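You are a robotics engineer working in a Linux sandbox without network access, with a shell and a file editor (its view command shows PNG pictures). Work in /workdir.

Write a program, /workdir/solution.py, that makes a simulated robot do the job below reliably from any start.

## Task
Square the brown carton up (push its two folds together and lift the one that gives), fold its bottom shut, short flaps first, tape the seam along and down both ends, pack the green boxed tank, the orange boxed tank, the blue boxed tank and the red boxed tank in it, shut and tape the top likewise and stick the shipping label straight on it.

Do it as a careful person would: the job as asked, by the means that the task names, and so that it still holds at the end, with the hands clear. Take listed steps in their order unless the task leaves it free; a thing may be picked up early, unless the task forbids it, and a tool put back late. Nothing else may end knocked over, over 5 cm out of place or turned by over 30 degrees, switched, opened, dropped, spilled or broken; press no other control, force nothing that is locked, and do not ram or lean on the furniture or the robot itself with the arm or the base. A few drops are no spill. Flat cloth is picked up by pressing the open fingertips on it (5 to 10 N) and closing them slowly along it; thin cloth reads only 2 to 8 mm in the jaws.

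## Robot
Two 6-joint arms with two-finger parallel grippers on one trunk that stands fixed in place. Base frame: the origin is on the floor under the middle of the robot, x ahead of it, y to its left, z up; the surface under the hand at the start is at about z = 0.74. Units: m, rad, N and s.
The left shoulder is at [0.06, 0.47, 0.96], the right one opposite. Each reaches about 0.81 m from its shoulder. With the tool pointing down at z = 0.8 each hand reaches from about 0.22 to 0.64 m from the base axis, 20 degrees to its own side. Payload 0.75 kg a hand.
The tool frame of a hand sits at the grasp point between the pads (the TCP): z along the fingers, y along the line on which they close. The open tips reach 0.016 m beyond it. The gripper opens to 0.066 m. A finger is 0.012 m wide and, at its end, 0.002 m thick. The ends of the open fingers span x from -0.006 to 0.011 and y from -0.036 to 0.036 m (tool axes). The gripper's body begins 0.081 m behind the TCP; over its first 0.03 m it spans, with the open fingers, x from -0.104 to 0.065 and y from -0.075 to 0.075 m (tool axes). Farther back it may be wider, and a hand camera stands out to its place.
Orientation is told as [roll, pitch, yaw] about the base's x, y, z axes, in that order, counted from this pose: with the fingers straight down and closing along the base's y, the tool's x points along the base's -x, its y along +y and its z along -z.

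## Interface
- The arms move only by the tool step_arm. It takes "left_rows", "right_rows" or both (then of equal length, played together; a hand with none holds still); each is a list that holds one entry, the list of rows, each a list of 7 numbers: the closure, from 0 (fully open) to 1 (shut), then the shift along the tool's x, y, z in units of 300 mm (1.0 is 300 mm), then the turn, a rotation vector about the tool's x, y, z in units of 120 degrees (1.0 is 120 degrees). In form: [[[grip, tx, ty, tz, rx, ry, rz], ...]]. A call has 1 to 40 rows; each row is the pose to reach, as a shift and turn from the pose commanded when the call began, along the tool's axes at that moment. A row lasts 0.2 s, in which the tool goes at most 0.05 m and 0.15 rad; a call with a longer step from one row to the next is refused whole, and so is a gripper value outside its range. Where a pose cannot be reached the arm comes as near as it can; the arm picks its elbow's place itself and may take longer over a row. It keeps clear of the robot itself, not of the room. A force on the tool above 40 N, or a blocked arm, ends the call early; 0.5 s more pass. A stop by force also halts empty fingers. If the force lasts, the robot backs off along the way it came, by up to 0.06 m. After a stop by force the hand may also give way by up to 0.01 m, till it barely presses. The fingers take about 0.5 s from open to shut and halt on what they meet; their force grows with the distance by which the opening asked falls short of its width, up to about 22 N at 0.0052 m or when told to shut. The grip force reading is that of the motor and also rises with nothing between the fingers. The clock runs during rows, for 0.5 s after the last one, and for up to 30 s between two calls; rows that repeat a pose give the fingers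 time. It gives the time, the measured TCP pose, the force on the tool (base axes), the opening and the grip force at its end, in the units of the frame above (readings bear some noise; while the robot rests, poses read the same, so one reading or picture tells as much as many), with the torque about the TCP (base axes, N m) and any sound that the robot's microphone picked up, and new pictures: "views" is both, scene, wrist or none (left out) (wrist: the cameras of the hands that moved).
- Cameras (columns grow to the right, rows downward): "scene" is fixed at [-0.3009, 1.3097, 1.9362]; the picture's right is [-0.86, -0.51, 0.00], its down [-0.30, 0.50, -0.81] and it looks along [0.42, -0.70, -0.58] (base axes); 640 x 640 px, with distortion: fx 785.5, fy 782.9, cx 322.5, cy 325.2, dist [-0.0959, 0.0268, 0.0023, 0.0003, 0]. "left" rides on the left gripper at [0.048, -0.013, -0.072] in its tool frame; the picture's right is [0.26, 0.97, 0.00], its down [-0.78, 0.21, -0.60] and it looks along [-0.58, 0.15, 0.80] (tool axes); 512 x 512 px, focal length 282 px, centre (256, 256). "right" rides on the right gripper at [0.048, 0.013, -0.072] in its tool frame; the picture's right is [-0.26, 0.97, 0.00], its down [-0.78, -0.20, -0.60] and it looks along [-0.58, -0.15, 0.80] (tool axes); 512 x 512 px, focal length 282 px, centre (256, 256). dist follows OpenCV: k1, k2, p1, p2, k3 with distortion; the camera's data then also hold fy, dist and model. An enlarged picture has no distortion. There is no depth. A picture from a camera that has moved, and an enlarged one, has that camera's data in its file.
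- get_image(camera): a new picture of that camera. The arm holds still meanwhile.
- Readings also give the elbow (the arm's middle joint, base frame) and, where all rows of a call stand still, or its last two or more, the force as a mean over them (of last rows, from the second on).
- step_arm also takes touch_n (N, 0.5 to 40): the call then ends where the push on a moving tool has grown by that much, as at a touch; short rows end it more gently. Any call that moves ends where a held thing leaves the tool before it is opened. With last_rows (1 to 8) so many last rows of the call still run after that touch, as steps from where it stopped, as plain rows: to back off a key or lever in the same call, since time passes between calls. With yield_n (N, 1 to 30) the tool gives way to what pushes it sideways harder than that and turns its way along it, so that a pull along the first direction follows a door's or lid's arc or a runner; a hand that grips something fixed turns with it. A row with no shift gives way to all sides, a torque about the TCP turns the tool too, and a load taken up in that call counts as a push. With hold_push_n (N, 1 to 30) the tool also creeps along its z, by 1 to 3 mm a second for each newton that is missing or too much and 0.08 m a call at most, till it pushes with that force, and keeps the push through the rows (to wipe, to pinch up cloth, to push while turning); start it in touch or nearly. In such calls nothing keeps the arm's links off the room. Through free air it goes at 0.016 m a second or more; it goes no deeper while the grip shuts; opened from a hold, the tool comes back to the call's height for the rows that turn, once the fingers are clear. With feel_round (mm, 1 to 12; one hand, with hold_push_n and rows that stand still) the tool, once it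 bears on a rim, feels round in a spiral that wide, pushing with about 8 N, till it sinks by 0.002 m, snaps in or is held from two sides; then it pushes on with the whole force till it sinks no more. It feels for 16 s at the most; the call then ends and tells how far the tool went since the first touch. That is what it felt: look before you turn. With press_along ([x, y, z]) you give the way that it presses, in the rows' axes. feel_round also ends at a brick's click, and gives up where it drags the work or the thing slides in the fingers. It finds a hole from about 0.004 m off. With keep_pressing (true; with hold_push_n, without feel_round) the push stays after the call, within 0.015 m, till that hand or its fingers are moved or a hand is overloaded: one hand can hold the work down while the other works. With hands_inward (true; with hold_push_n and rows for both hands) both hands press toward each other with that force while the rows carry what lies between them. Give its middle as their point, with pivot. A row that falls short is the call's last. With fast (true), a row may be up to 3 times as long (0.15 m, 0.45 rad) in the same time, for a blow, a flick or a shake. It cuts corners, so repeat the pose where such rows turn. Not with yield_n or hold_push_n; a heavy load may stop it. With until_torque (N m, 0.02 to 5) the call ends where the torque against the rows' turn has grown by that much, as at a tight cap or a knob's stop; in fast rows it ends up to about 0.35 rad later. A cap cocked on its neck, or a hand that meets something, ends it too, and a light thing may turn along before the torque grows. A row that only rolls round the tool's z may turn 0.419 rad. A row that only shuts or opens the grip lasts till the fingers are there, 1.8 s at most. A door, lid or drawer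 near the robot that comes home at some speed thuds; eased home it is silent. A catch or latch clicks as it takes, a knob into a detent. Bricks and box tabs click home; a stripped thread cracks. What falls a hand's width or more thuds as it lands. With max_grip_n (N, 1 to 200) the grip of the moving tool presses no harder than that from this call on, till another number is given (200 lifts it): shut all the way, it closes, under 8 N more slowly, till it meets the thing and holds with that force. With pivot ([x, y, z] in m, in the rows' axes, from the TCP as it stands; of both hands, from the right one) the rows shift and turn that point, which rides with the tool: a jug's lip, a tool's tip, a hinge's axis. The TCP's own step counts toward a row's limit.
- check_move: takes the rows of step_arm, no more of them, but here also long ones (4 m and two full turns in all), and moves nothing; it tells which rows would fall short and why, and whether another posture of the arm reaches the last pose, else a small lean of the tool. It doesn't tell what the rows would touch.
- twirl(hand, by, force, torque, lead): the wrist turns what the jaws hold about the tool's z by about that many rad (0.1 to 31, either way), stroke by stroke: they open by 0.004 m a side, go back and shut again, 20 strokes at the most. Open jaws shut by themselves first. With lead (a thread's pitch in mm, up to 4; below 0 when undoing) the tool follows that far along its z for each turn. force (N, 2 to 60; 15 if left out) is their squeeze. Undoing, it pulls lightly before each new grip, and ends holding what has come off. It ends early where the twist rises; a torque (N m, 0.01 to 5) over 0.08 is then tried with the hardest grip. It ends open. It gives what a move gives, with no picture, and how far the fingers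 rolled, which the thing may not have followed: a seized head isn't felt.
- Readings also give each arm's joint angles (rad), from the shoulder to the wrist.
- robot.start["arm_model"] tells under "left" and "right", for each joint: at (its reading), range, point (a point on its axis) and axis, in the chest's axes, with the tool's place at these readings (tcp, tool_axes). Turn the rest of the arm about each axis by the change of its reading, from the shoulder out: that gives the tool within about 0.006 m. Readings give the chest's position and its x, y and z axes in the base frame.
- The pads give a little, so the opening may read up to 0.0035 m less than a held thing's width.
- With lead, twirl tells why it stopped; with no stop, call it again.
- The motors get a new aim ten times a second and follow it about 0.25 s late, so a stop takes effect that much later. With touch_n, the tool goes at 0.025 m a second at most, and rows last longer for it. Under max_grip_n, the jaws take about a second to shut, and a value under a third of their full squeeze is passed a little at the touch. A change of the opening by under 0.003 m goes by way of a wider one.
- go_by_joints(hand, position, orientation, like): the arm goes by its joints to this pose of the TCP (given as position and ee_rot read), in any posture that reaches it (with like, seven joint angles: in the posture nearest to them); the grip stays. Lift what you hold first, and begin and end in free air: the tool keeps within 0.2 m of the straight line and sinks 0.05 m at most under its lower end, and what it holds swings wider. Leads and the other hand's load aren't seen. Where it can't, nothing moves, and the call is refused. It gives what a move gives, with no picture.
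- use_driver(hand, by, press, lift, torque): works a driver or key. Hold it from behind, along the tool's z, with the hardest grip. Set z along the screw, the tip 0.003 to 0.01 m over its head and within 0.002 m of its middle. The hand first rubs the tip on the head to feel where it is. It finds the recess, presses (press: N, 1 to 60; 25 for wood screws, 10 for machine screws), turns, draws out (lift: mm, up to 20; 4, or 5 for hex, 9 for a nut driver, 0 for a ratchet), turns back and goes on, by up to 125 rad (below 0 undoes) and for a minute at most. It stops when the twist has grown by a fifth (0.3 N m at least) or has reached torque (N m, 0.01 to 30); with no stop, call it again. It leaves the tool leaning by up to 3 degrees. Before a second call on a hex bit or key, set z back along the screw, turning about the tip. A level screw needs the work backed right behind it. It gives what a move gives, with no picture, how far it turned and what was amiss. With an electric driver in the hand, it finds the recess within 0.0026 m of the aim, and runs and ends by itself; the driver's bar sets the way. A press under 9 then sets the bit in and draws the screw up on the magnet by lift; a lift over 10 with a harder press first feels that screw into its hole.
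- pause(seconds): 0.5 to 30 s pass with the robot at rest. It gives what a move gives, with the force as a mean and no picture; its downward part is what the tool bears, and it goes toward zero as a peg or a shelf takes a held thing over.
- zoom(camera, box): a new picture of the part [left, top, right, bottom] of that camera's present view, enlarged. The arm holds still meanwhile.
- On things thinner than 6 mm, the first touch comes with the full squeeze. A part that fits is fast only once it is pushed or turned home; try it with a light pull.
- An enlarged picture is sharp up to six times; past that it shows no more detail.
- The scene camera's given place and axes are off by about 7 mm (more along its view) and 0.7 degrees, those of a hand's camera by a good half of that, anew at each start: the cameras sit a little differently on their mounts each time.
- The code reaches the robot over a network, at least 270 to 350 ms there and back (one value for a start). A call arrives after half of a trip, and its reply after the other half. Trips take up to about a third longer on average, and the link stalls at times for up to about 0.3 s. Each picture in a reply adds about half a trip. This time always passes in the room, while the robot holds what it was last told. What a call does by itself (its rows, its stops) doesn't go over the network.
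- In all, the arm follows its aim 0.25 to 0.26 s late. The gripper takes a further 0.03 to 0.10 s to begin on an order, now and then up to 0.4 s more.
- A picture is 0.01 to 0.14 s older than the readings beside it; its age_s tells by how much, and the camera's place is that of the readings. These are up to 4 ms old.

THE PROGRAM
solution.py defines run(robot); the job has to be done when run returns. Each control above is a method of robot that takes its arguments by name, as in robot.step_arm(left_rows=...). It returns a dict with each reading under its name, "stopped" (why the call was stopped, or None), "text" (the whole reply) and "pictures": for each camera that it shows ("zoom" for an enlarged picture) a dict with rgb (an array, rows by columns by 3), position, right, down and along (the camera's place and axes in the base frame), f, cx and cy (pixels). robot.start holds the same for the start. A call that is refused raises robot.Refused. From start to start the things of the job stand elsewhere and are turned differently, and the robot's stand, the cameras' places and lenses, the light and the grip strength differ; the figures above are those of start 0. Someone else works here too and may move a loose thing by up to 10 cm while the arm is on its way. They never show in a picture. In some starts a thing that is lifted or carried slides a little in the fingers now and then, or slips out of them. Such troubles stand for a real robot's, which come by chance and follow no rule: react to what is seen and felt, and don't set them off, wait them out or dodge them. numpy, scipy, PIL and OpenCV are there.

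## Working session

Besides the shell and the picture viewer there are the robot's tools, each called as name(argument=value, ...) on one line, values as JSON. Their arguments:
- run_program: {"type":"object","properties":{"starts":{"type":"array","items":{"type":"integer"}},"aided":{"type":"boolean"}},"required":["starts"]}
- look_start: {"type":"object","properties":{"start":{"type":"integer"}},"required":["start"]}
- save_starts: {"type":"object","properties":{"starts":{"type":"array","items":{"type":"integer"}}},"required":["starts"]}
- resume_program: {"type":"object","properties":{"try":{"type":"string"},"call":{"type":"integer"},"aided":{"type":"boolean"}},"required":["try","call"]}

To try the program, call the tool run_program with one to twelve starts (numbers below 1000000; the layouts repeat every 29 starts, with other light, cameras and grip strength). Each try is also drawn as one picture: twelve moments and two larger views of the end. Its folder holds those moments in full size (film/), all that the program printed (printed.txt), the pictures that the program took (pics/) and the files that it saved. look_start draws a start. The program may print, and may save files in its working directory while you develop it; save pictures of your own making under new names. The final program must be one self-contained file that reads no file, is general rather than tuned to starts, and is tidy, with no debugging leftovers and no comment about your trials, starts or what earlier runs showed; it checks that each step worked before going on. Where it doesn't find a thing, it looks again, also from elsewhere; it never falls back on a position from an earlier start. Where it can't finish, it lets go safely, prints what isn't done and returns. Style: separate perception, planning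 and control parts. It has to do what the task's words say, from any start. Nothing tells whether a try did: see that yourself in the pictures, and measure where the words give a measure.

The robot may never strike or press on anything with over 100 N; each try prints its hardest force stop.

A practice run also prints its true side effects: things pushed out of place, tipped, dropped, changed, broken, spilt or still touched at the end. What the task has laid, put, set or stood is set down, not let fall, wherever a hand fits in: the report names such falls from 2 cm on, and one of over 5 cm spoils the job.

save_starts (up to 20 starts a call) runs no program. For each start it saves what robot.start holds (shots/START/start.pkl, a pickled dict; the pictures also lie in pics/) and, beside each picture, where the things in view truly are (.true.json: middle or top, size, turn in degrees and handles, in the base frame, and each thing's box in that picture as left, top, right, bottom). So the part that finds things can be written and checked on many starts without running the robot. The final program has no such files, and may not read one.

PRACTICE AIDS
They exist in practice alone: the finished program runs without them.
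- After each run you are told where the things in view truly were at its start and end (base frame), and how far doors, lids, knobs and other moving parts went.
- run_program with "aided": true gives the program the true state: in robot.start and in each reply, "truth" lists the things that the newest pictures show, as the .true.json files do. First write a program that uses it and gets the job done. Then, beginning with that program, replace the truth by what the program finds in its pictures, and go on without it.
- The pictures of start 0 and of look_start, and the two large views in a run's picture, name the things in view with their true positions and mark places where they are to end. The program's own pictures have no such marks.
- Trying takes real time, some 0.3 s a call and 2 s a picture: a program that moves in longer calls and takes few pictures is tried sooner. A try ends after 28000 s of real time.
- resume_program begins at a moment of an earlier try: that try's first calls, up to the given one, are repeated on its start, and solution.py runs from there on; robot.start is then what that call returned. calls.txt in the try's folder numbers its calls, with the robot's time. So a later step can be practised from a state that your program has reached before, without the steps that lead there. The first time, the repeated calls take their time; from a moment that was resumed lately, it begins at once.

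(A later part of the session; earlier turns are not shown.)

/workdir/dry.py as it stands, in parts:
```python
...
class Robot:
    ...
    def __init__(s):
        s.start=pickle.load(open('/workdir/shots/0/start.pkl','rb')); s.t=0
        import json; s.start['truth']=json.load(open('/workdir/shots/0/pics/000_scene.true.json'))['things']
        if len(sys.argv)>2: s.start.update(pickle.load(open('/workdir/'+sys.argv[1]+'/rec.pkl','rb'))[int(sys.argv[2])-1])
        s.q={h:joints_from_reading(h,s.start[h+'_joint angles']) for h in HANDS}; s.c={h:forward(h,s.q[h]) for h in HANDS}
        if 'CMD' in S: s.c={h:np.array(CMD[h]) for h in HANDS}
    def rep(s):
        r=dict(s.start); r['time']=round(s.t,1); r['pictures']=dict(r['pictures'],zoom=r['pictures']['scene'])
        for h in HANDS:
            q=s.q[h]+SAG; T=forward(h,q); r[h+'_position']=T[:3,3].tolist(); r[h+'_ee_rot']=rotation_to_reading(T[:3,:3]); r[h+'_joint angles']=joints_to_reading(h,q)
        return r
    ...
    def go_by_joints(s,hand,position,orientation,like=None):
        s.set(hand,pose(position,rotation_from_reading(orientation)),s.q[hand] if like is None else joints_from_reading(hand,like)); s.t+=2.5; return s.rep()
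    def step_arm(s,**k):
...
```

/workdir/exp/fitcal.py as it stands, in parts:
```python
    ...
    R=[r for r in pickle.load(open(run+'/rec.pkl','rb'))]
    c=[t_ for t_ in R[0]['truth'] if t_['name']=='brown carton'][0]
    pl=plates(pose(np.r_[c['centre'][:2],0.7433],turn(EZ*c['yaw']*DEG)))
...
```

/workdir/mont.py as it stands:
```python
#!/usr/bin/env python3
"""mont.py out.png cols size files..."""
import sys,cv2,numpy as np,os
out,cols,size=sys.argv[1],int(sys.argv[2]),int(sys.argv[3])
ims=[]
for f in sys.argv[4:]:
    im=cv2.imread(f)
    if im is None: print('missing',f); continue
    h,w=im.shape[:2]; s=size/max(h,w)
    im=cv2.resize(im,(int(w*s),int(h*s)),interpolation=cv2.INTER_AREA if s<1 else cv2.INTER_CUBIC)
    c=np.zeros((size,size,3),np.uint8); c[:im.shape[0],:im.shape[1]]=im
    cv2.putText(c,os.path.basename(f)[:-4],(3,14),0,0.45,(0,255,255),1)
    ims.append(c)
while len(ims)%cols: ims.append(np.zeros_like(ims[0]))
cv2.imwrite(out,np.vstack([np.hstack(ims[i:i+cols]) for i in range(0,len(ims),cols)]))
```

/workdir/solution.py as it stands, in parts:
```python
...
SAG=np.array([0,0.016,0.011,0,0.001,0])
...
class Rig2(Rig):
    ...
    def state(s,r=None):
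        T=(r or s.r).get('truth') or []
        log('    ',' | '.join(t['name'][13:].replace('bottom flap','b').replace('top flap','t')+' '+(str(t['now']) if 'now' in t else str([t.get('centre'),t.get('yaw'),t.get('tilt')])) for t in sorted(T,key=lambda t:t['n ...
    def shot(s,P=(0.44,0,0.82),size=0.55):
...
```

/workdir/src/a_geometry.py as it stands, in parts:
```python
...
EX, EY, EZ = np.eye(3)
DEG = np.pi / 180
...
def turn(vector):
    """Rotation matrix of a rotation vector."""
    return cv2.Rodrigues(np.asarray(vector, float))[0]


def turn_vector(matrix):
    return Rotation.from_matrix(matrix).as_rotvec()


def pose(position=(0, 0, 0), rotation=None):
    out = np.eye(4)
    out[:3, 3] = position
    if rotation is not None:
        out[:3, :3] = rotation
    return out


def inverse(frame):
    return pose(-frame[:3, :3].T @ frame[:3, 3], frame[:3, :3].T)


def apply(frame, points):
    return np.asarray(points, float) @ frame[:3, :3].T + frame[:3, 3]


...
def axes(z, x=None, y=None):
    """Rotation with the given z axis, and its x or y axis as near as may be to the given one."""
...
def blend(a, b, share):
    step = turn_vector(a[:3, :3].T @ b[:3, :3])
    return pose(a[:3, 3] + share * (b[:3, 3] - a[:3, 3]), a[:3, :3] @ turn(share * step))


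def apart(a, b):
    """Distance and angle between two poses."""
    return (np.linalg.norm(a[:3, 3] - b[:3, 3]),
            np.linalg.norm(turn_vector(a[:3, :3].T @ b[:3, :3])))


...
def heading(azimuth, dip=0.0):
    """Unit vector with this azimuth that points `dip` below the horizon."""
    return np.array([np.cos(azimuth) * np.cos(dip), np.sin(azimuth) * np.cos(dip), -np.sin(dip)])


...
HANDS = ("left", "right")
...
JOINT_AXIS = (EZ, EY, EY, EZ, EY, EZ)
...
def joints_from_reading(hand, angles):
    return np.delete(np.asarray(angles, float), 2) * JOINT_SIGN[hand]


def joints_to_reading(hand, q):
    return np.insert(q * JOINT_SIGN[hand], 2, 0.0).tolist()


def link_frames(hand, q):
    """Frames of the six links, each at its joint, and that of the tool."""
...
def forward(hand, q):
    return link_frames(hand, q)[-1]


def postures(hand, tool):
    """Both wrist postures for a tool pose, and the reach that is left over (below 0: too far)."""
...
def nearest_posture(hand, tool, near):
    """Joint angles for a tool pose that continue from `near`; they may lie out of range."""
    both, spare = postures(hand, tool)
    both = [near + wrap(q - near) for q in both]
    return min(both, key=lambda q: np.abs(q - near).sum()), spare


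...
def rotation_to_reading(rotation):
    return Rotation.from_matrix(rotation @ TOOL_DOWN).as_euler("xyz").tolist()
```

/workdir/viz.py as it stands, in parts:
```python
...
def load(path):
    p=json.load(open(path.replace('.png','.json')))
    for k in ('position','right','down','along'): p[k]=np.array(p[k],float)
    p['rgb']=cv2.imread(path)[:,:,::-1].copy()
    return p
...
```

```bash
cd /workdir; cat > src/c_control.py <<'E'


# ======================================================================
# Control: the arms
# ======================================================================

CAMERA_MOUNT = {"left": pose([0.0485, -0.013, -0.0725], turn([-0.5437, -0.418, 1.265])),
                "right": pose([0.0482, 0.013, -0.072], turn([-0.4476, -0.5825, 1.76]))}
STIFFNESS = np.array([43, 265, 227, 78, 37, 10.4])               # N m / rad
SAG_STIFFNESS = np.array([43, 380, 330, 60, 150, 30])            # the same, against the arm's own weight
FRICTION_PLAY = np.array([0.003, 0.011, 0.009, 0.001, 0.0, 0.003])  # rad by which friction holds a joint back
LINK_MASSES = ((1, 0.79, (0.02, 0, 0.2)), (2, 0.73, (0, 0, 0.186)), (5, 0.72, (-0.008, 0, 0.1)))
ROW_TIME, ROW_SHIFT, ROW_TURN, CALL_ROWS = 0.2, 0.0495, 0.148, 40
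FULL_OPENING = 0.066


def joint_torques(frames, point, force, last=5):
    """Joint torques caused by a force at a point of link `last`."""
    torques = np.zeros(6)
    for j in range(last + 1):
        torques[j] = np.cross(point - frames[j][:3, 3], force) @ (frames[j][:3, :3] @ JOINT_AXIS[j])
    return torques


class Arm:
    """One arm: what it reads, where it truly is, and what to command to get it somewhere."""

    def __init__(self, hand, reply):
        self.hand = hand
        self.zero = np.zeros(6)             # true minus read joint angles
        self.mount = CAMERA_MOUNT[hand]
        self.play = FRICTION_PLAY.copy()
        self.side = np.zeros(6)             # the way each joint moved last
        self.trim = np.zeros(6)             # learnt correction of the command
        self.load = (0.0, np.zeros(3))      # mass held and its centre in the tool frame
        self.push = np.zeros(3)             # force that the tool is to exert
        self.opening = FULL_OPENING
        self.read(reply)
        self.aim = self.q.copy()
        self.command = forward(hand, self.reading)

    def read(self, reply):
        self.reading = joints_from_reading(self.hand, reply[self.hand + "_joint angles"])
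        self.width = reply[self.hand + "_width"]
        self.force = np.array(reply[self.hand + "_ft_force"])

    @property
    def q(self):
        return self.reading + self.zero

    @property
    def tool(self):
        return forward(self.hand, self.q)

    @property
    def goal(self):
        return forward(self.hand, self.aim)

    def command_for(self, q, side, push):
        frames = link_frames(self.hand, q)
        own = sum(joint_torques(frames, apply(frames[link], centre), -9.81 * mass * EZ, link)
                  for link, mass, centre in LINK_MASSES)
        outer = joint_torques(frames, apply(frames[-1], self.load[1]), 9.81 * self.load[0] * EZ)
        outer += joint_torques(frames, frames[-1][:3, 3], push)
        return forward(self.hand, q - self.zero - own / SAG_STIFFNESS + outer / STIFFNESS + side * self.play + self.trim)

    def rows_for(self, tools, pushes):
        """(joint aim, friction side, command) for each wanted tool pose."""
        q, side, rows = self.aim, self.side, []
        for tool, push in zip(tools, pushes):
            after, _ = nearest_posture(self.hand, tool, q)
            side = np.clip(side + (after - q) / 0.002, -1, 1)
            q = after
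            rows.append((q, side, self.command_for(q, side, push)))
        return rows


class Rig:
    """Both arms and the cameras."""

    def __init__(self, robot):
        self.robot = robot
        self.arms = {hand: Arm(hand, robot.start) for hand in HANDS}

    def __getitem__(self, hand):
        return self.arms[hand]

    def take(self, reply):
        for arm in self.arms.values():
            arm.read(reply)
        return reply

    def jump(self, hand, tool, like=None):
        """Go by the joints; afterwards the commanded pose is known exactly."""
        arm = self[hand]
        q = postures(hand, tool)[0][0] if like is None else nearest_posture(hand, tool, like)[0]
        arm.trim, arm.push = np.zeros(6), np.zeros(3)
        side = np.clip(arm.side + (q - arm.aim) / 0.002, -1, 1)
        command = arm.command_for(q, side, arm.push)
        self.take(self.robot.go_by_joints(hand=hand, position=command[:3, 3].tolist(),
                                          orientation=rotation_to_reading(command[:3, :3]),
                                          like=joints_to_reading(hand, q)))
        arm.aim, arm.side, arm.command = q, side, command

    def move(self, paths, speed=0.2, spin=0.65, opening=None, push=None, rest=0, **options):
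        """Lead the hands through their lists of tool poses, in step. Returns why it stopped, or None."""
        paths = {hand: [path] if isinstance(path, np.ndarray) else list(path) for hand, path in paths.items()}
        for hand, width in (opening or {}).items():
            self[hand].opening = width
            paths.setdefault(hand, [self[hand].goal] * max(map(len, paths.values()), default=1))
        tools = sample_paths({hand: [self[hand].goal] + path for hand, path in paths.items()}, speed, spin)
        rows = {}
        for hand, path in tools.items():
            arm = self[hand]
            wanted = np.asarray((push or {}).get(hand, arm.push), float)
            rows[hand] = arm.rows_for(path, [wanted] * len(path))
            rows[hand] += rows[hand][-1:] * rest
            arm.push = wanted
        return self.play(self.split(rows), options)

    def split(self, rows):
        """Cut rows that are longer than the robot takes."""
        out = {hand: [] for hand in rows}
        last = {hand: self[hand].command for hand in rows}
        for step in zip(*rows.values()):
            step = dict(zip(rows, step))
            gaps = np.array([apart(last[hand], row[2]) for hand, row in step.items()])
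            parts = int((gaps / [ROW_SHIFT, ROW_TURN]).max()) + 1
            for hand, (q, side, command) in step.items():
                out[hand] += [(q, side, blend(last[hand], command, (k + 1) / parts)) for k in range(parts)]
                last[hand] = command
        return out

    def play(self, rows, options):
        for first in range(0, len(next(iter(rows.values()))), CALL_ROWS):
            part = {hand: all_rows[first:first + CALL_ROWS] for hand, all_rows in rows.items()}
            arguments = {}
            for hand, some in part.items():
                back, closure = inverse(self[hand].command), float(1 - self[hand].opening / FULL_OPENING)
                steps = [back @ command for _, _, command in some]
                arguments[hand + "_rows"] = [[[closure, *(step[:3, 3] / 0.3).tolist(),
                                               *(turn_vector(step[:3, :3]) / (120 * DEG)).tolist()] for step in steps]]
            stopped = self.take(self.robot.step_arm(**arguments, **options))["stopped"]
            for hand, some in part.items():
                arm = self[hand]
                if stopped:
                    arm.command = command_after_stop(arm, [row[2] for row in some], stopped)
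                    arm.aim, arm.side = arm.q, some[-1][1]
                else:
                    arm.aim, arm.side, arm.command = some[-1]
            if stopped:
                return stopped
        return None

    def settle(self, *hands, within=0.0012, tries=3):
        """In free air, bring the hands onto their goals by the readings."""
        for _ in range(tries):
            off = [hand for hand in hands if apart(self[hand].tool, self[hand].goal)[0] > within]
            if not off:
                return
            for arm in map(self.arms.get, off):
                short = arm.aim - arm.q
                arm.trim = arm.trim + short
                arm.side = np.where(np.abs(short) > 0.002, np.sign(short), arm.side)
            self.move({hand: self[hand].goal for hand in off})


def sample_paths(paths, speed, spin):
    """One pose a row for each hand, at an even pace along paths with equally many corners."""
    times = [0.0]
    for k in range(1, len(next(iter(paths.values())))):
        gaps = np.array([apart(path[k - 1], path[k]) for path in paths.values()])
        times.append(times[-1] + (gaps / [speed, spin]).max() + 1e-6)
    count = int(np.ceil(times[-1] / ROW_TIME))
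    places = np.interp(np.linspace(0, times[-1], count + 1)[1:], times, np.arange(len(times)))
    legs = np.minimum(places.astype(int), len(times) - 2)
    return {hand: [blend(path[k], path[k + 1], place - k) for k, place in zip(legs, places)]
            for hand, path in paths.items()}


def command_after_stop(arm, commands, why):
    """Where the robot has put the commanded pose after a call that ended early."""
    here = forward(arm.hand, arm.reading)
    if "row's line" not in why:
        return here
    corners = [arm.command] + commands
    line = [blend(a, b, share) for a, b in zip(corners, corners[1:]) for share in np.linspace(0, 1, 11)]
    return min(line, key=lambda command: np.linalg.norm(command[:3, 3] - here[:3, 3]))
E
cat > exp/dev.py <<'E'

# ---------------- development harness ----------------
import pickle,time,traceback
np.set_printoptions(precision=4,suppress=True,linewidth=200)
LOG=open('log.txt','w')
def log(*a): print(*a,file=LOG,flush=True)
OFF={'left':np.array([0.0185,-0.0075,0.009,-0.022,0.0215,0.013]),'right':np.array([-0.0135,-0.003,0.004,0.02,0.019,0.025])}
SCENE={'position': np.array([-0.3009,  1.3097,  1.9362]), 'right': np.array([-0.8591, -0.5118,  0.    ]), 'down': np.array([-0.2992,  0.5022, -0.8113]), 'along': np.array([ 0.4152, -0.697 , -0.5846]), 'f': 785.5, 'cx': 322.5, 'cy': 325.2,'rgb':np.zeros((640,1))}
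def aim(az,dip,roll=0): return axes(heading(az*DEG,dip*DEG),x=heading(az*DEG,(dip+90)*DEG))@turn(EZ*roll*DEG)
def at_pt(P,R,pt=(0.003,0,0.016)): return pose(np.asarray(P)-R@np.asarray(pt),R)
def mm(v,n=0): return np.round(np.asarray(v)*1000,n) if n else np.round(np.asarray(v)*1000).astype(int)
def truth_line(T):
    def one(t):
        n=t['name'].replace('brown carton','').replace('bottom flap','b').replace('top flap','t').replace(' wall','w').replace('front ','F').replace('back ','B').replace('left ','L').replace('right ','R').strip()
        return n+' '+(str(t['now']) if 'now' in t else f"{mm(t['centre'])} y{t.get('yaw')} t{t.get('tilt')}")
    return '|'.join(one(t) for t in sorted(T or [],key=lambda t:t['name']) if (t['name'].startswith('brown') or 'tape' in t['name'] or 'label' in t['name']) and 'inside' not in t['name'])
class Rec:
    def __init__(s,robot,n=0):
        s._r=robot; s.start=robot.start; s.Refused=robot.Refused; s.n=n; s.f=open('rec.pkl','wb'); s.last=robot.start; s.rig=None; s.time=0
    def __getattr__(s,name):
        def call(**k):
            s.n+=1
            r=getattr(s._r,name)(**k); s.last=r; s.time=r.get('time',s.time)
            d={a:b for a,b in r.items() if a!='pictures'}; d.update(n=s.n,call=name,args=k,wall=time.time(),pics={c:{a:b for a,b in p.items() if a!='rgb'} for c,p in (r.get('pictures') or {}).items()})
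            pickle.dump(d,s.f); s.f.flush()
            if r.get('stopped'): log('  STOP',s.n,r['stopped'][:110])
            for l in r.get('text','').split('\n'):
                if any(w in l for w in('sound','heard','microph')): log('  HEARD',s.n,l)
            return r
        return call
def say(g,*hs,tag=''):
    log(g.robot.n,g.robot.time,tag,*[f"{h[0]} tip {mm(apply(g[h].tool,[0.003,0,0.016]))} err {mm((g[h].tool-g[h].goal)[:3,3],1)} F {g[h].force.round(0)} w {g[h].width}" for h in hs])
def state(g): log('     ',truth_line(g.robot.last.get('truth')))
def zoomat(g,cam,p,P,size):
    d=np.array(P)-p['position']; z=d@p['along']
    c=np.array([p['cx']+p['f']*(d@p['right'])/z,p['cy']+p['f']*(d@p['down'])/z]); h=size/2*p['f']/z
    W=p['rgb'].shape[0]; h=int(min(h,W/2-1)); c=np.clip(c,h,W-h).astype(int).tolist()
    return g.robot.zoom(camera=cam,box=[c[0]-h,c[1]-h,c[0]+h,c[1]+h])['pictures']['zoom']
def shot(g,P=(0.44,0,0.82),size=0.55):
    zoomat(g,'scene',SCENE,P,size); state(g)
def mark(g,name,extra=None):
    log('MARK',name,g.robot.n)
    pickle.dump(dict(n=g.robot.n,arms={h:vars(a) for h,a in g.arms.items()},extra=extra),open(f'mark_{name}.pkl','wb'))
def begin(robot):
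    st=pickle.loads(RESUME) if RESUME else None
    g=Rig(Rec(robot,st['n'] if st else 0)); g.extra=st['extra'] if st else None
    for h in HANDS:
        if st: vars(g[h]).update(st['arms'][h])
        else: g[h].zero=OFF[h]; g[h].aim=g[h].q
    return g
def tr(g,name):
    return next((t for t in g.robot.last.get('truth') or [] if t['name']==name),None)
E
cat > mk.sh <<'E'
#!/bin/bash
# mk.sh exp [markfile]
cd /workdir
cat src/a_geometry.py src/c_control.py exp/dev.py > solution.py
if [ -n "$2" ]; then python3 -c "print('RESUME=',repr(open('$2','rb').read()))" >> solution.py; python3 -c "import pickle;print('resume at call',pickle.load(open('$2','rb'))['n'])"; else echo "RESUME=None" >> solution.py; fi
cat exp/$1.py >> solution.py
E
python3 - <<'E'
s=open('dry.py').read()
s=s.replace("""        if len(sys.argv)>2: s.start.update(pickle.load(open('/workdir/'+sys.argv[1]+'/rec.pkl','rb'))[int(sys.argv[2])-1])
""","")
s=s.replace("if 'CMD' in S: s.c={h:np.array(CMD[h]) for h in HANDS}","""if RESUME:
            A=pickle.loads(RESUME)['arms']; s.c={h:A[h]['command'] for h in HANDS}; s.q={h:A[h]['reading'] for h in HANDS}""")
s=s.replace("s.q[h]+SAG","s.q[h]+np.array([0,.018,.009,0,0,0])")
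open('dry.py','w').write(s)
E
cat > exp/sq3.py <<'E'
def run(robot):
    g=begin(robot)
    R={'left':aim(-90,72,90),'right':aim(90,72,-90)}
    pt={h:np.array([0.003,0.033*np.sign(-R[h][2,1]),0.016]) for h in HANDS}
    P={'left':np.array([0.415,0.203,0.7435]),'right':np.array([0.415,-0.223,0.748])}
    sg={'left':-1,'right':1}
    def T(h,d=0,z=0): return at_pt(P[h]+[0,sg[h]*d,z],R[h],pt[h])
    def pts(): say(g,*HANDS); log('   pts',*[mm(apply(g[h].tool,pt[h]),1) for h in HANDS]); state(g)
    for h in HANDS: g.jump(h,T(h,0,0.07))
    say(g,*HANDS)
    g.move({h:T(h,0,0.006) for h in HANDS}); say(g,*HANDS)
    g.settle(*HANDS); say(g,*HANDS)
    g.move({h:T(h) for h in HANDS}); pts(); mark(g,'down')
    g.move({h:T(h,0.009) for h in HANDS},speed=0.02); pts()
    for f in (8,16,24,30):
        if g.move({h:T(h,0.009) for h in HANDS},push={h:[0,sg[h]*f,0] for h in HANDS}): break
        pts()
    for z in (0.004,0.012,0.025):
        g.move({'right':T('right',0.009,z)},speed=0.02); pts()
    shot(g); mark(g,'end')
E
./mk.sh sq3; python3 dry.py
cat > last.sh <<'E'
#!/bin/bash
# last.sh cols size [glob]
cd /workdir; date; D=$(ls -d runs/* | tail -1); cat $D/log.txt | cut -c1-260 | sed 's/  */ /g'; ./mont.py /tmp/m.png ${1:-4} ${2:-400} $(ls $D/pics/${3:-*zoom}.png | grep -v /000_)
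E
chmod +x last.sh
```

```text
dry ok 19.8
```

run_program(starts=[0], aided=true)

```text
start 0: the program ran to its end; ended at 24 s after 16 calls; force stops 0; side effects: order carton is still touched; order carton right is still touched; order carton back is still touched; picture: runs/012_start0/film.png
truly, at the start (base frame, m): brown carton middle [0.44, 0.07, 0.742], turned -90.0 degrees; boxed tank middle [0.35, 0.275, 0.761], turned 3.0 degrees; brown carton inside top [0.395, 0.07, 0.823], turned -90.0 degrees; boxed tank middle [0.32, 0.394, 0.761], turned 75.0 degrees; boxed tank middle [0.482, 0.33, 0.761], turned 173.0 degrees; boxed tank middle [0.459, 0.461, 0.761], turned 29.0 degrees; shipping label middle [0.555, -0.45, 0.815], turned -90.0 degrees; brown carton back bottom flap middle [0.349, -0.09, 0.751], turned to 0.0 degrees (shut 90.0, open 0.0); brown carton front bottom flap middle [0.349, 0.07, 0.742], turned to 0.0 degrees (shut 90.0, open 0.0); brown carton left bottom flap middle [0.353, 0.115, 0.748], turned to 0.0 degrees (shut 90.0, open 0.0); brown carton back wall middle [0.44, -0.09, 0.751], turned to 178.0 degrees (shut 90.0, open 0.0); brown carton left wall middle [0.44, 0.115, 0.748], turned to 2.0 degrees (shut 90.0, open 0.0); brown carton back top flap middle [0.531, -0.09, 0.751], turned to 0.0 degrees (shut 90.0, open 0.0); brown carton front top flap middle [0.531, 0.07, 0.742], turned to 0.0 degrees (shut 90.0, open 0.0); brown carton left top flap middle [0.527, 0.115, 0.748], turned to 0.0 degrees (shut 90.0, open 0.0); spray mask middle [0.375, 0.62, 0.754], turned -89.0 degrees
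truly, at the end (base frame, m): brown carton middle [0.439, 0.069, 0.742], turned -90.0 degrees; boxed tank middle [0.35, 0.275, 0.761], turned 3.0 degrees; brown carton inside top [0.394, 0.069, 0.823], turned -90.0 degrees; boxed tank middle [0.32, 0.394, 0.761], turned 75.0 degrees; boxed tank middle [0.482, 0.33, 0.761], turned 173.0 degrees; boxed tank middle [0.459, 0.461, 0.761], turned 29.0 degrees; shipping label middle [0.555, -0.45, 0.815], turned -90.0 degrees; brown carton left wall middle [0.439, 0.115, 0.76], turned to 10.5 degrees (shut 90.0, open 0.0); brown carton right wall middle [0.437, -0.135, 0.756], turned to 10.5 degrees (shut 90.0, open 0.0); brown carton left bottom flap middle [0.352, 0.116, 0.76], turned to 0.0 degrees (shut 90.0, open 0.0); brown carton right bottom flap middle [0.35, -0.134, 0.756], turned to -0.0 degrees (shut 90.0, open 0.0); brown carton back wall middle [0.437, -0.088, 0.775], turned to 169.5 degrees (shut 90.0, open 0.0); brown carton back bottom flap middle [0.346, -0.088, 0.775], turned to 0.0 degrees (shut 90.0, open 0.0); brown carton front bottom flap middle [0.347, 0.07, 0.742], turned to 0.1 degrees (shut 90.0, open 0.0); brown carton left top flap middle [0.527, 0.115, 0.76], turned to 0.0 degrees (shut 90.0, open 0.0); red tape gun middle [0.459, -0.316, 0.769], turned 2.0 degrees
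truly, parts that move: brown carton back bottom flap turns from 90 (shut) to 0 (open) degrees: 0 at the start, 0 to 0 on the way, 0 at the end; brown carton front bottom flap turns from 90 (shut) to 0 (open) degrees: 0 at the start, 0 to 0.1 on the way, 0.1 at the end; brown carton left bottom flap turns from 90 (shut) to 0 (open) degrees: 0 at the start, 0 to 0 on the way, 0 at the end; brown carton back wall turns from 90 (shut) to 0 (open) degrees: 178 at the start, 169.5 to 178 on the way, 169.5 at the end; brown carton left wall turns from 90 (shut) to 0 (open) degrees: 2 at the start, 2 to 10.5 on the way, 10.5 at the end; brown carton back top flap turns from 90 (shut) to 0 (open) degrees: 0 at the start, 0 to 0 on the way, 0 at the end; brown carton front top flap turns from 90 (shut) to 0 (open) degrees: 0 at the start, 0 to 0 on the way, 0 at the end; brown carton left top flap turns from 90 (shut) to 0 (open) degrees: 0 at the start, 0 to 0 on the way, 0 at the end
```

```bash
/workdir/last.sh 1 400
```

```text
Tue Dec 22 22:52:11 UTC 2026
2 7.3 l tip [414 173 822] err [-1. 0.9 -1.5] F [ 1. -0. 2.] w 0.0659 r tip [ 415 -191 827] err [-0.4 0.4 -1. ] F [ 6. 4. -1.] w 0.0659
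3 8.6 l tip [413 173 758] err [-1.8 1.4 -1.5] F [ 1. -0. 1.] w 0.0659 r tip [ 413 -193 765] err [-2.4 -1.5 0.5] F [1. 2. 2.] w 0.0659
6 11.9 l tip [413 172 758] err [-2.2 -0. -1.5] F [ 2. -0. 0.] w 0.0659 r tip [ 415 -191 765] err [0.4 0.5 1.1] F [-1. 0. -2.] w 0.0659
7 13.1 l tip [411 172 752] err [-3.4 0.5 -1.8] F [-1. 1. 2.] w 0.0659 r tip [ 417 -190 761] err [1.8 1.6 2.5] F [-3. -2. 1.] w 0.0659
 pts [411.1 203.7 741.8] [ 417. -221.3 750.5]
 [440 70 742] y-90.0 t0|Bb 0.0|Bt 0.0|backw 178.0|Fb 0.0|Ft 0.0|Lb 0.0|Lt 0.0|leftw 2.0|red tape gun [ 459 -316 769] y2.0 t0|shipping label [ 555 -450 815] y-90.0 t0
MARK down 7
8 14.6 l tip [416 167 752] err [ 0.7 4.2 -1.3] F [-4. 5. 1.] w 0.0659 r tip [ 417 -186 759] err [ 2.3 -3.2 1. ] F [-5. -4. 2.] w 0.0659
 pts [415.3 198.3 742.2] [ 417.4 -217.3 749.1]
 [440 69 742] y-90.0 t0|Bb 0.0|Bt 0.0|backw 178.0|Fb 0.0|Ft 0.0|Lb 0.0|Lt 0.0|leftw 2.0|red tape gun [ 459 -316 769] y2.0 t0|shipping label [ 555 -450 815] y-90.0 t0
9 15.6 l tip [416 166 753] err [ 0.5 3. -1.1] F [-2. 16. 4.] w 0.0659 r tip [ 418 -185 759] err [ 2.8 -2.3 0.7] F [ -3. -16. 6.] w 0.0659
 pts [415.5 197.1 742.5] [ 418. -216.6 749.1]
 [440 69 742] y-90.0 t0|Bb 0.0|Bt 0.0|backw 178.0|Fb 0.0|Ft 0.0|Lb 0.0|Lt 0.0|leftw 2.0|red tape gun [ 459 -316 769] y2.0 t0|shipping label [ 555 -450 815] y-90.0 t0
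10 16.6 l tip [416 165 753] err [ 0.9 2.1 -1. ] F [-1. 28. 6.] w 0.0661 r tip [ 418 -184 759] err [ 2.8 -1.2 0.5] F [ -0. -26. 8.] w 0.0661
 pts [416.1 196.3 742.7] [ 418.3 -215.6 749. ]
 [440 69 742] y-90.0 t0|Bb 0.0|Bt 0.0|backw 178.0|Fb 0.1|Ft 0.0|Lb 0.0|Lt 0.0|leftw 2.0|red tape gun [ 459 -316 769] y2.0 t0|shipping label [ 555 -450 815] y-90.0 t0
11 18.2 l tip [417 166 752] err [ 1.8 3.2 -1.5] F [ 3. 11. 4.] w 0.0659 r tip [ 417 -185 758] err [ 1.9 -1.8 0.1] F [ 2. -12. 3.] w 0.0659
 pts [417.2 197.5 742.4] [ 417.7 -216.3 748.8]
 [440 70 742] y-90.0 t0|Bb 0.0|Bt 0.0|backw 178.0|Fb 0.1|Ft 0.0|Lb 0.0|Lt 0.0|leftw 2.0|red tape gun [ 459 -316 769] y2.0 t0|shipping label [ 555 -450 815] y-90.0 t0
12 19.4 l tip [416 165 752] err [ 1.1 2.6 -2.1] F [ 5. 20. 4.] w 0.0661 r tip [ 417 -184 759] err [ 2.2 -1. 0.5] F [ 3. -21. 7.] w 0.0661
 pts [416.9 197. 741.9] [ 418.1 -215.6 749.2]
 [440 69 742] y-90.0 t0|Bb 0.0|Bt 0.0|backw 178.0|Fb 0.1|Ft 0.0|Lb 0.0|Lt 0.0|leftw 2.0|red tape gun [ 459 -316 769] y2.0 t0|shipping label [ 555 -450 815] y-90.0 t0
13 20.7 l tip [416 166 751] err [ 0.8 2.7 -2.5] F [ 6. 20. 5.] w 0.0661 r tip [ 417 -184 761] err [ 1.3 -1.5 -1.6] F [ 5. -18. -4.] w 0.0661
 pts [416.7 197.1 741.5] [ 417.5 -216. 751.1]
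 [440 69 742] y-90.0 t0|Bb 0.0|Bt 0.0|backw 177.4|Fb 0.1|Ft 0.0|Lb 0.0|Lt 0.0|leftw 2.6|red tape gun [ 459 -316 769] y2.0 t0|shipping label [ 555 -450 815] y-90.0 t0
14 22.2 l tip [416 165 751] err [ 1.1 2.4 -2.4] F [ 6. 20. 4.] w 0.0661 r tip [ 415 -184 770] err [-0. -1. -0.4] F [ 4. -20. -4.] w 0.0661
 pts [417. 196.7 741.5] [ 416.1 -215.4 760.3]
 [440 69 742] y-90.0 t0|Bb 0.0|Bt 0.0|backw 173.8|Fb 0.1|Ft 0.0|Lb 0.0|Lt 0.0|leftw 6.2|red tape gun [ 459 -316 769] y2.0 t0|shipping label [ 555 -450 815] y-90.0 t0
15 23.8 l tip [416 165 751] err [ 0.6 2.1 -2.3] F [ 6. 19. 3.] w 0.0661 r tip [ 413 -181 783] err [-2.1 1.4 -0.5] F [ 2. -21. -0.] w 0.0661
 pts [416.5 196.4 741.6] [ 414. -213. 773.2]
 [439 69 742] y-90.0 t0|Bb 0.0|Bt 0.0|backw 169.6|Fb 0.1|Ft 0.0|Lb 0.0|Lt 0.0|leftw 10.4|red tape gun [ 459 -316 769] y2.0 t0|shipping label [ 555 -450 815] y-90.0 t0
 [439 69 742] y-90.0 t0|Bb 0.0|Bt 0.0|backw 169.6|Fb 0.1|Lb 0.0|Lt 0.0|leftw 10.4|Rb -0.0|red tape gun [ 459 -316 769] y2.0 t0|shipping label [ 555 -450 815] y-90.0 t0
MARK end 16
```

```bash
cd /workdir && ls -la . src exp runs && cat src/a_geometry.py
```

```text
.:
total 76
drwxr-xr-x  8 agent agent  4096 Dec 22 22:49 .
drwxr-xr-x 22 root  root   4096 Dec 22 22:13 ..
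-rw-r--r--  1 agent agent  2151 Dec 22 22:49 dry.py
drwxr-xr-x  2 agent agent  4096 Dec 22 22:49 exp
-rwxr-xr-x  1 agent agent   220 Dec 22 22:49 last.sh
-rwxr-xr-x  1 agent agent   365 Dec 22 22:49 mk.sh
-rwxr-xr-x  1 agent agent   694 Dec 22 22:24 mont.py
drwxr-xr-x  2 agent agent  4096 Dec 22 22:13 pics
drwxr-xr-x 17 agent agent  4096 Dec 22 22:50 runs
drwxr-xr-x 12 agent agent  4096 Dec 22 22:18 shots
-rw-r--r--  1 agent agent   557 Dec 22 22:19 show_truth.py
-rw-r--r--  1 agent agent 18622 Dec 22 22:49 solution.py
drwxr-xr-x  2 agent agent  4096 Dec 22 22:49 src
drwxr-xr-x  3 agent agent  4096 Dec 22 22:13 start0
-rw-r--r--  1 agent agent  1013 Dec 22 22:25 viz.py

exp:
total 60
drwxr-xr-x 2 agent agent 4096 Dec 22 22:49 .
drwxr-xr-x 8 agent agent 4096 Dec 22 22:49 ..
-rw-r--r-- 1 agent agent 1727 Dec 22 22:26 calib.py
-rw-r--r-- 1 agent agent 5996 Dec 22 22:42 ctl0.py
-rw-r--r-- 1 agent agent 3533 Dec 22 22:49 dev.py
-rw-r--r-- 1 agent agent 1355 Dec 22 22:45 dyn.py
-rw-r--r-- 1 agent agent 4554 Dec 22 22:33 fitcal.py
-rw-r--r-- 1 agent agent 1335 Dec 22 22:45 fitdyn.py
-rw-r--r-- 1 agent agent 2356 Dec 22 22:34 fitkin.py
-rw-r--r-- 1 agent agent  870 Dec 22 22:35 shape.py
-rw-r--r-- 1 agent agent 1182 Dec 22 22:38 sq1.py
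-rw-r--r-- 1 agent agent 1161 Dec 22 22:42 sq2.py
-rw-r--r-- 1 agent agent  978 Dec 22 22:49 sq3.py

runs:
total 68
drwxr-xr-x 17 agent agent 4096 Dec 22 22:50 .
drwxr-xr-x  8 agent agent 4096 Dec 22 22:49 ..
drwxr-xr-x  3 agent agent 4096 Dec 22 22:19 002_start1
drwxr-xr-x  4 agent agent 4096 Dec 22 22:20 003_start0
drwxr-xr-x  4 agent agent 4096 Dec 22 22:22 004_start2
drwxr-xr-x  4 agent agent 4096 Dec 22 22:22 004_start4
drwxr-xr-x  4 agent agent 4096 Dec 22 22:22 004_start6
drwxr-xr-x  4 agent agent 4096 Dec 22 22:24 005_start0
drwxr-xr-x  4 agent agent 4096 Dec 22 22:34 006_start0
drwxr-xr-x  4 agent agent 4096 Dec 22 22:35 007_start5
drwxr-xr-x  4 agent agent 4096 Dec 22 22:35 007_start8
drwxr-xr-x  4 agent agent 4096 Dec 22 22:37 008_start0
drwxr-xr-x  4 agent agent 4096 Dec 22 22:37 008_start7
drwxr-xr-x  4 agent agent 4096 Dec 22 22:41 009_start0
drwxr-xr-x  4 agent agent 4096 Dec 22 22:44 010_start0
drwxr-xr-x  4 agent agent 4096 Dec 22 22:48 011_start0
drwxr-xr-x  4 agent agent 4096 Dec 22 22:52 012_start0

src:
total 28
drwxr-xr-x 2 agent agent 4096 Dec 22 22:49 .
drwxr-xr-x 8 agent agent 4096 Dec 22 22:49 ..
-rw-r--r-- 1 agent agent 5163 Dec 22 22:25 a_geometry.py
-rw-r--r-- 1 agent agent 8936 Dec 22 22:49 c_control.py
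import cv2
import numpy as np
from scipy.optimize import least_squares
from scipy.spatial.transform import Rotation

# ======================================================================
# Geometry
# ======================================================================

EX, EY, EZ = np.eye(3)
DEG = np.pi / 180


def unit(v):
    v = np.asarray(v, float)
    return v / np.linalg.norm(v)


def turn(vector):
    """Rotation matrix of a rotation vector."""
    return cv2.Rodrigues(np.asarray(vector, float))[0]


def turn_vector(matrix):
    return Rotation.from_matrix(matrix).as_rotvec()


def pose(position=(0, 0, 0), rotation=None):
    out = np.eye(4)
    out[:3, 3] = position
    if rotation is not None:
        out[:3, :3] = rotation
    return out


def inverse(frame):
    return pose(-frame[:3, :3].T @ frame[:3, 3], frame[:3, :3].T)


def apply(frame, points):
    return np.asarray(points, float) @ frame[:3, :3].T + frame[:3, 3]


def shifted(frame, offset):
    return pose(frame[:3, 3] + offset, frame[:3, :3])


def about(point, vector):
    """The motion that turns by a rotation vector about a point."""
    point, rotation = np.asarray(point, float), turn(vector)
    return pose(point - rotation @ point, rotation)


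def axes(z, x=None, y=None):
    """Rotation with the given z axis, and its x or y axis as near as may be to the given one."""
    z = unit(z)
    if x is None:
        x = np.cross(y, z)
    x = unit(np.asarray(x, float) - z * (z @ x))
    return np.c_[x, np.cross(z, x), z]


def blend(a, b, share):
    step = turn_vector(a[:3, :3].T @ b[:3, :3])
    return pose(a[:3, 3] + share * (b[:3, 3] - a[:3, 3]), a[:3, :3] @ turn(share * step))


def apart(a, b):
    """Distance and angle between two poses."""
    return (np.linalg.norm(a[:3, 3] - b[:3, 3]),
            np.linalg.norm(turn_vector(a[:3, :3].T @ b[:3, :3])))


def wrap(angle, period=2 * np.pi):
    return (angle + period / 2) % period - period / 2


def heading(azimuth, dip=0.0):
    """Unit vector with this azimuth that points `dip` below the horizon."""
    return np.array([np.cos(azimuth) * np.cos(dip), np.sin(azimuth) * np.cos(dip), -np.sin(dip)])


# ======================================================================
# Arm kinematics
# ======================================================================

HANDS = ("left", "right")
SHOULDER = {"left": np.array([0.06, 0.47, 0.96]), "right": np.array([0.06, -0.47, 0.96])}
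UPPER_ARM, ELBOW_BEND, FOREARM, HAND_LENGTH = 0.30585, 0.19596, 0.3, 0.1997
JOINT_LOW = np.array([-3.054, -1.815, 0.2, -3.054, -1.832, -3.054])
JOINT_HIGH = np.array([3.054, 1.221, 3.106, 3.054, 2.199, 3.054])
JOINT_SIGN = {"left": np.array([-1, 1, 1, -1, 1, -1]), "right": np.ones(6)}
JOINT_AXIS = (EZ, EY, EY, EZ, EY, EZ)
LINK = (np.zeros(3), UPPER_ARM * np.array([np.sin(ELBOW_BEND), 0, np.cos(ELBOW_BEND)]),
        FOREARM * EZ, np.zeros(3), np.zeros(3), HAND_LENGTH * EZ)


def joints_from_reading(hand, angles):
    return np.delete(np.asarray(angles, float), 2) * JOINT_SIGN[hand]


def joints_to_reading(hand, q):
    return np.insert(q * JOINT_SIGN[hand], 2, 0.0).tolist()


def link_frames(hand, q):
    """Frames of the six links, each at its joint, and that of the tool."""
    position, rotation, frames = SHOULDER[hand], np.eye(3), []
    for angle, axis, link in zip(q, JOINT_AXIS, LINK):
        rotation = rotation @ turn(axis * angle)
        frames.append(pose(position, rotation))
        position = position + rotation @ link
    return frames + [pose(position, rotation)]


def forward(hand, q):
    return link_frames(hand, q)[-1]


def postures(hand, tool):
    """Both wrist postures for a tool pose, and the reach that is left over (below 0: too far)."""
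    wrist = tool[:3, 3] - HAND_LENGTH * tool[:3, 2] - SHOULDER[hand]
    distance = np.linalg.norm(wrist)
    bend = np.arccos(np.clip((distance ** 2 - UPPER_ARM ** 2 - FOREARM ** 2) / (2 * UPPER_ARM * FOREARM), -1, 1))
    lean = np.arctan2(np.hypot(wrist[0], wrist[1]), wrist[2])
    lean -= np.arctan2(FOREARM * np.sin(bend), UPPER_ARM + FOREARM * np.cos(bend))
    arm = [np.arctan2(wrist[1], wrist[0]), lean - ELBOW_BEND, bend + ELBOW_BEND]
    r = (turn(EZ * arm[0]) @ turn(EY * (arm[1] + arm[2]))).T @ tool[:3, :3]
    roll, pitch, spin = np.arctan2(r[1, 2], r[0, 2]), np.arccos(np.clip(r[2, 2], -1, 1)), np.arctan2(r[2, 1], -r[2, 0])
    both = [np.array(arm + [roll, pitch, spin]), np.array(arm + [wrap(roll + np.pi), -pitch, wrap(spin + np.pi)])]
    return both, UPPER_ARM + FOREARM - distance


def nearest_posture(hand, tool, near):
    """Joint angles for a tool pose that continue from `near`; they may lie out of range."""
    both, spare = postures(hand, tool)
    both = [near + wrap(q - near) for q in both]
    return min(both, key=lambda q: np.abs(q - near).sum()), spare


def joint_room(q):
    return min((q - JOINT_LOW).min(), (JOINT_HIGH - q).min())


TOOL_DOWN = np.diag([-1.0, 1.0, -1.0])


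def rotation_from_reading(rpy):
    return Rotation.from_euler("xyz", rpy).as_matrix() @ TOOL_DOWN


def rotation_to_reading(rotation):
    return Rotation.from_matrix(rotation @ TOOL_DOWN).as_euler("xyz").tolist()
```

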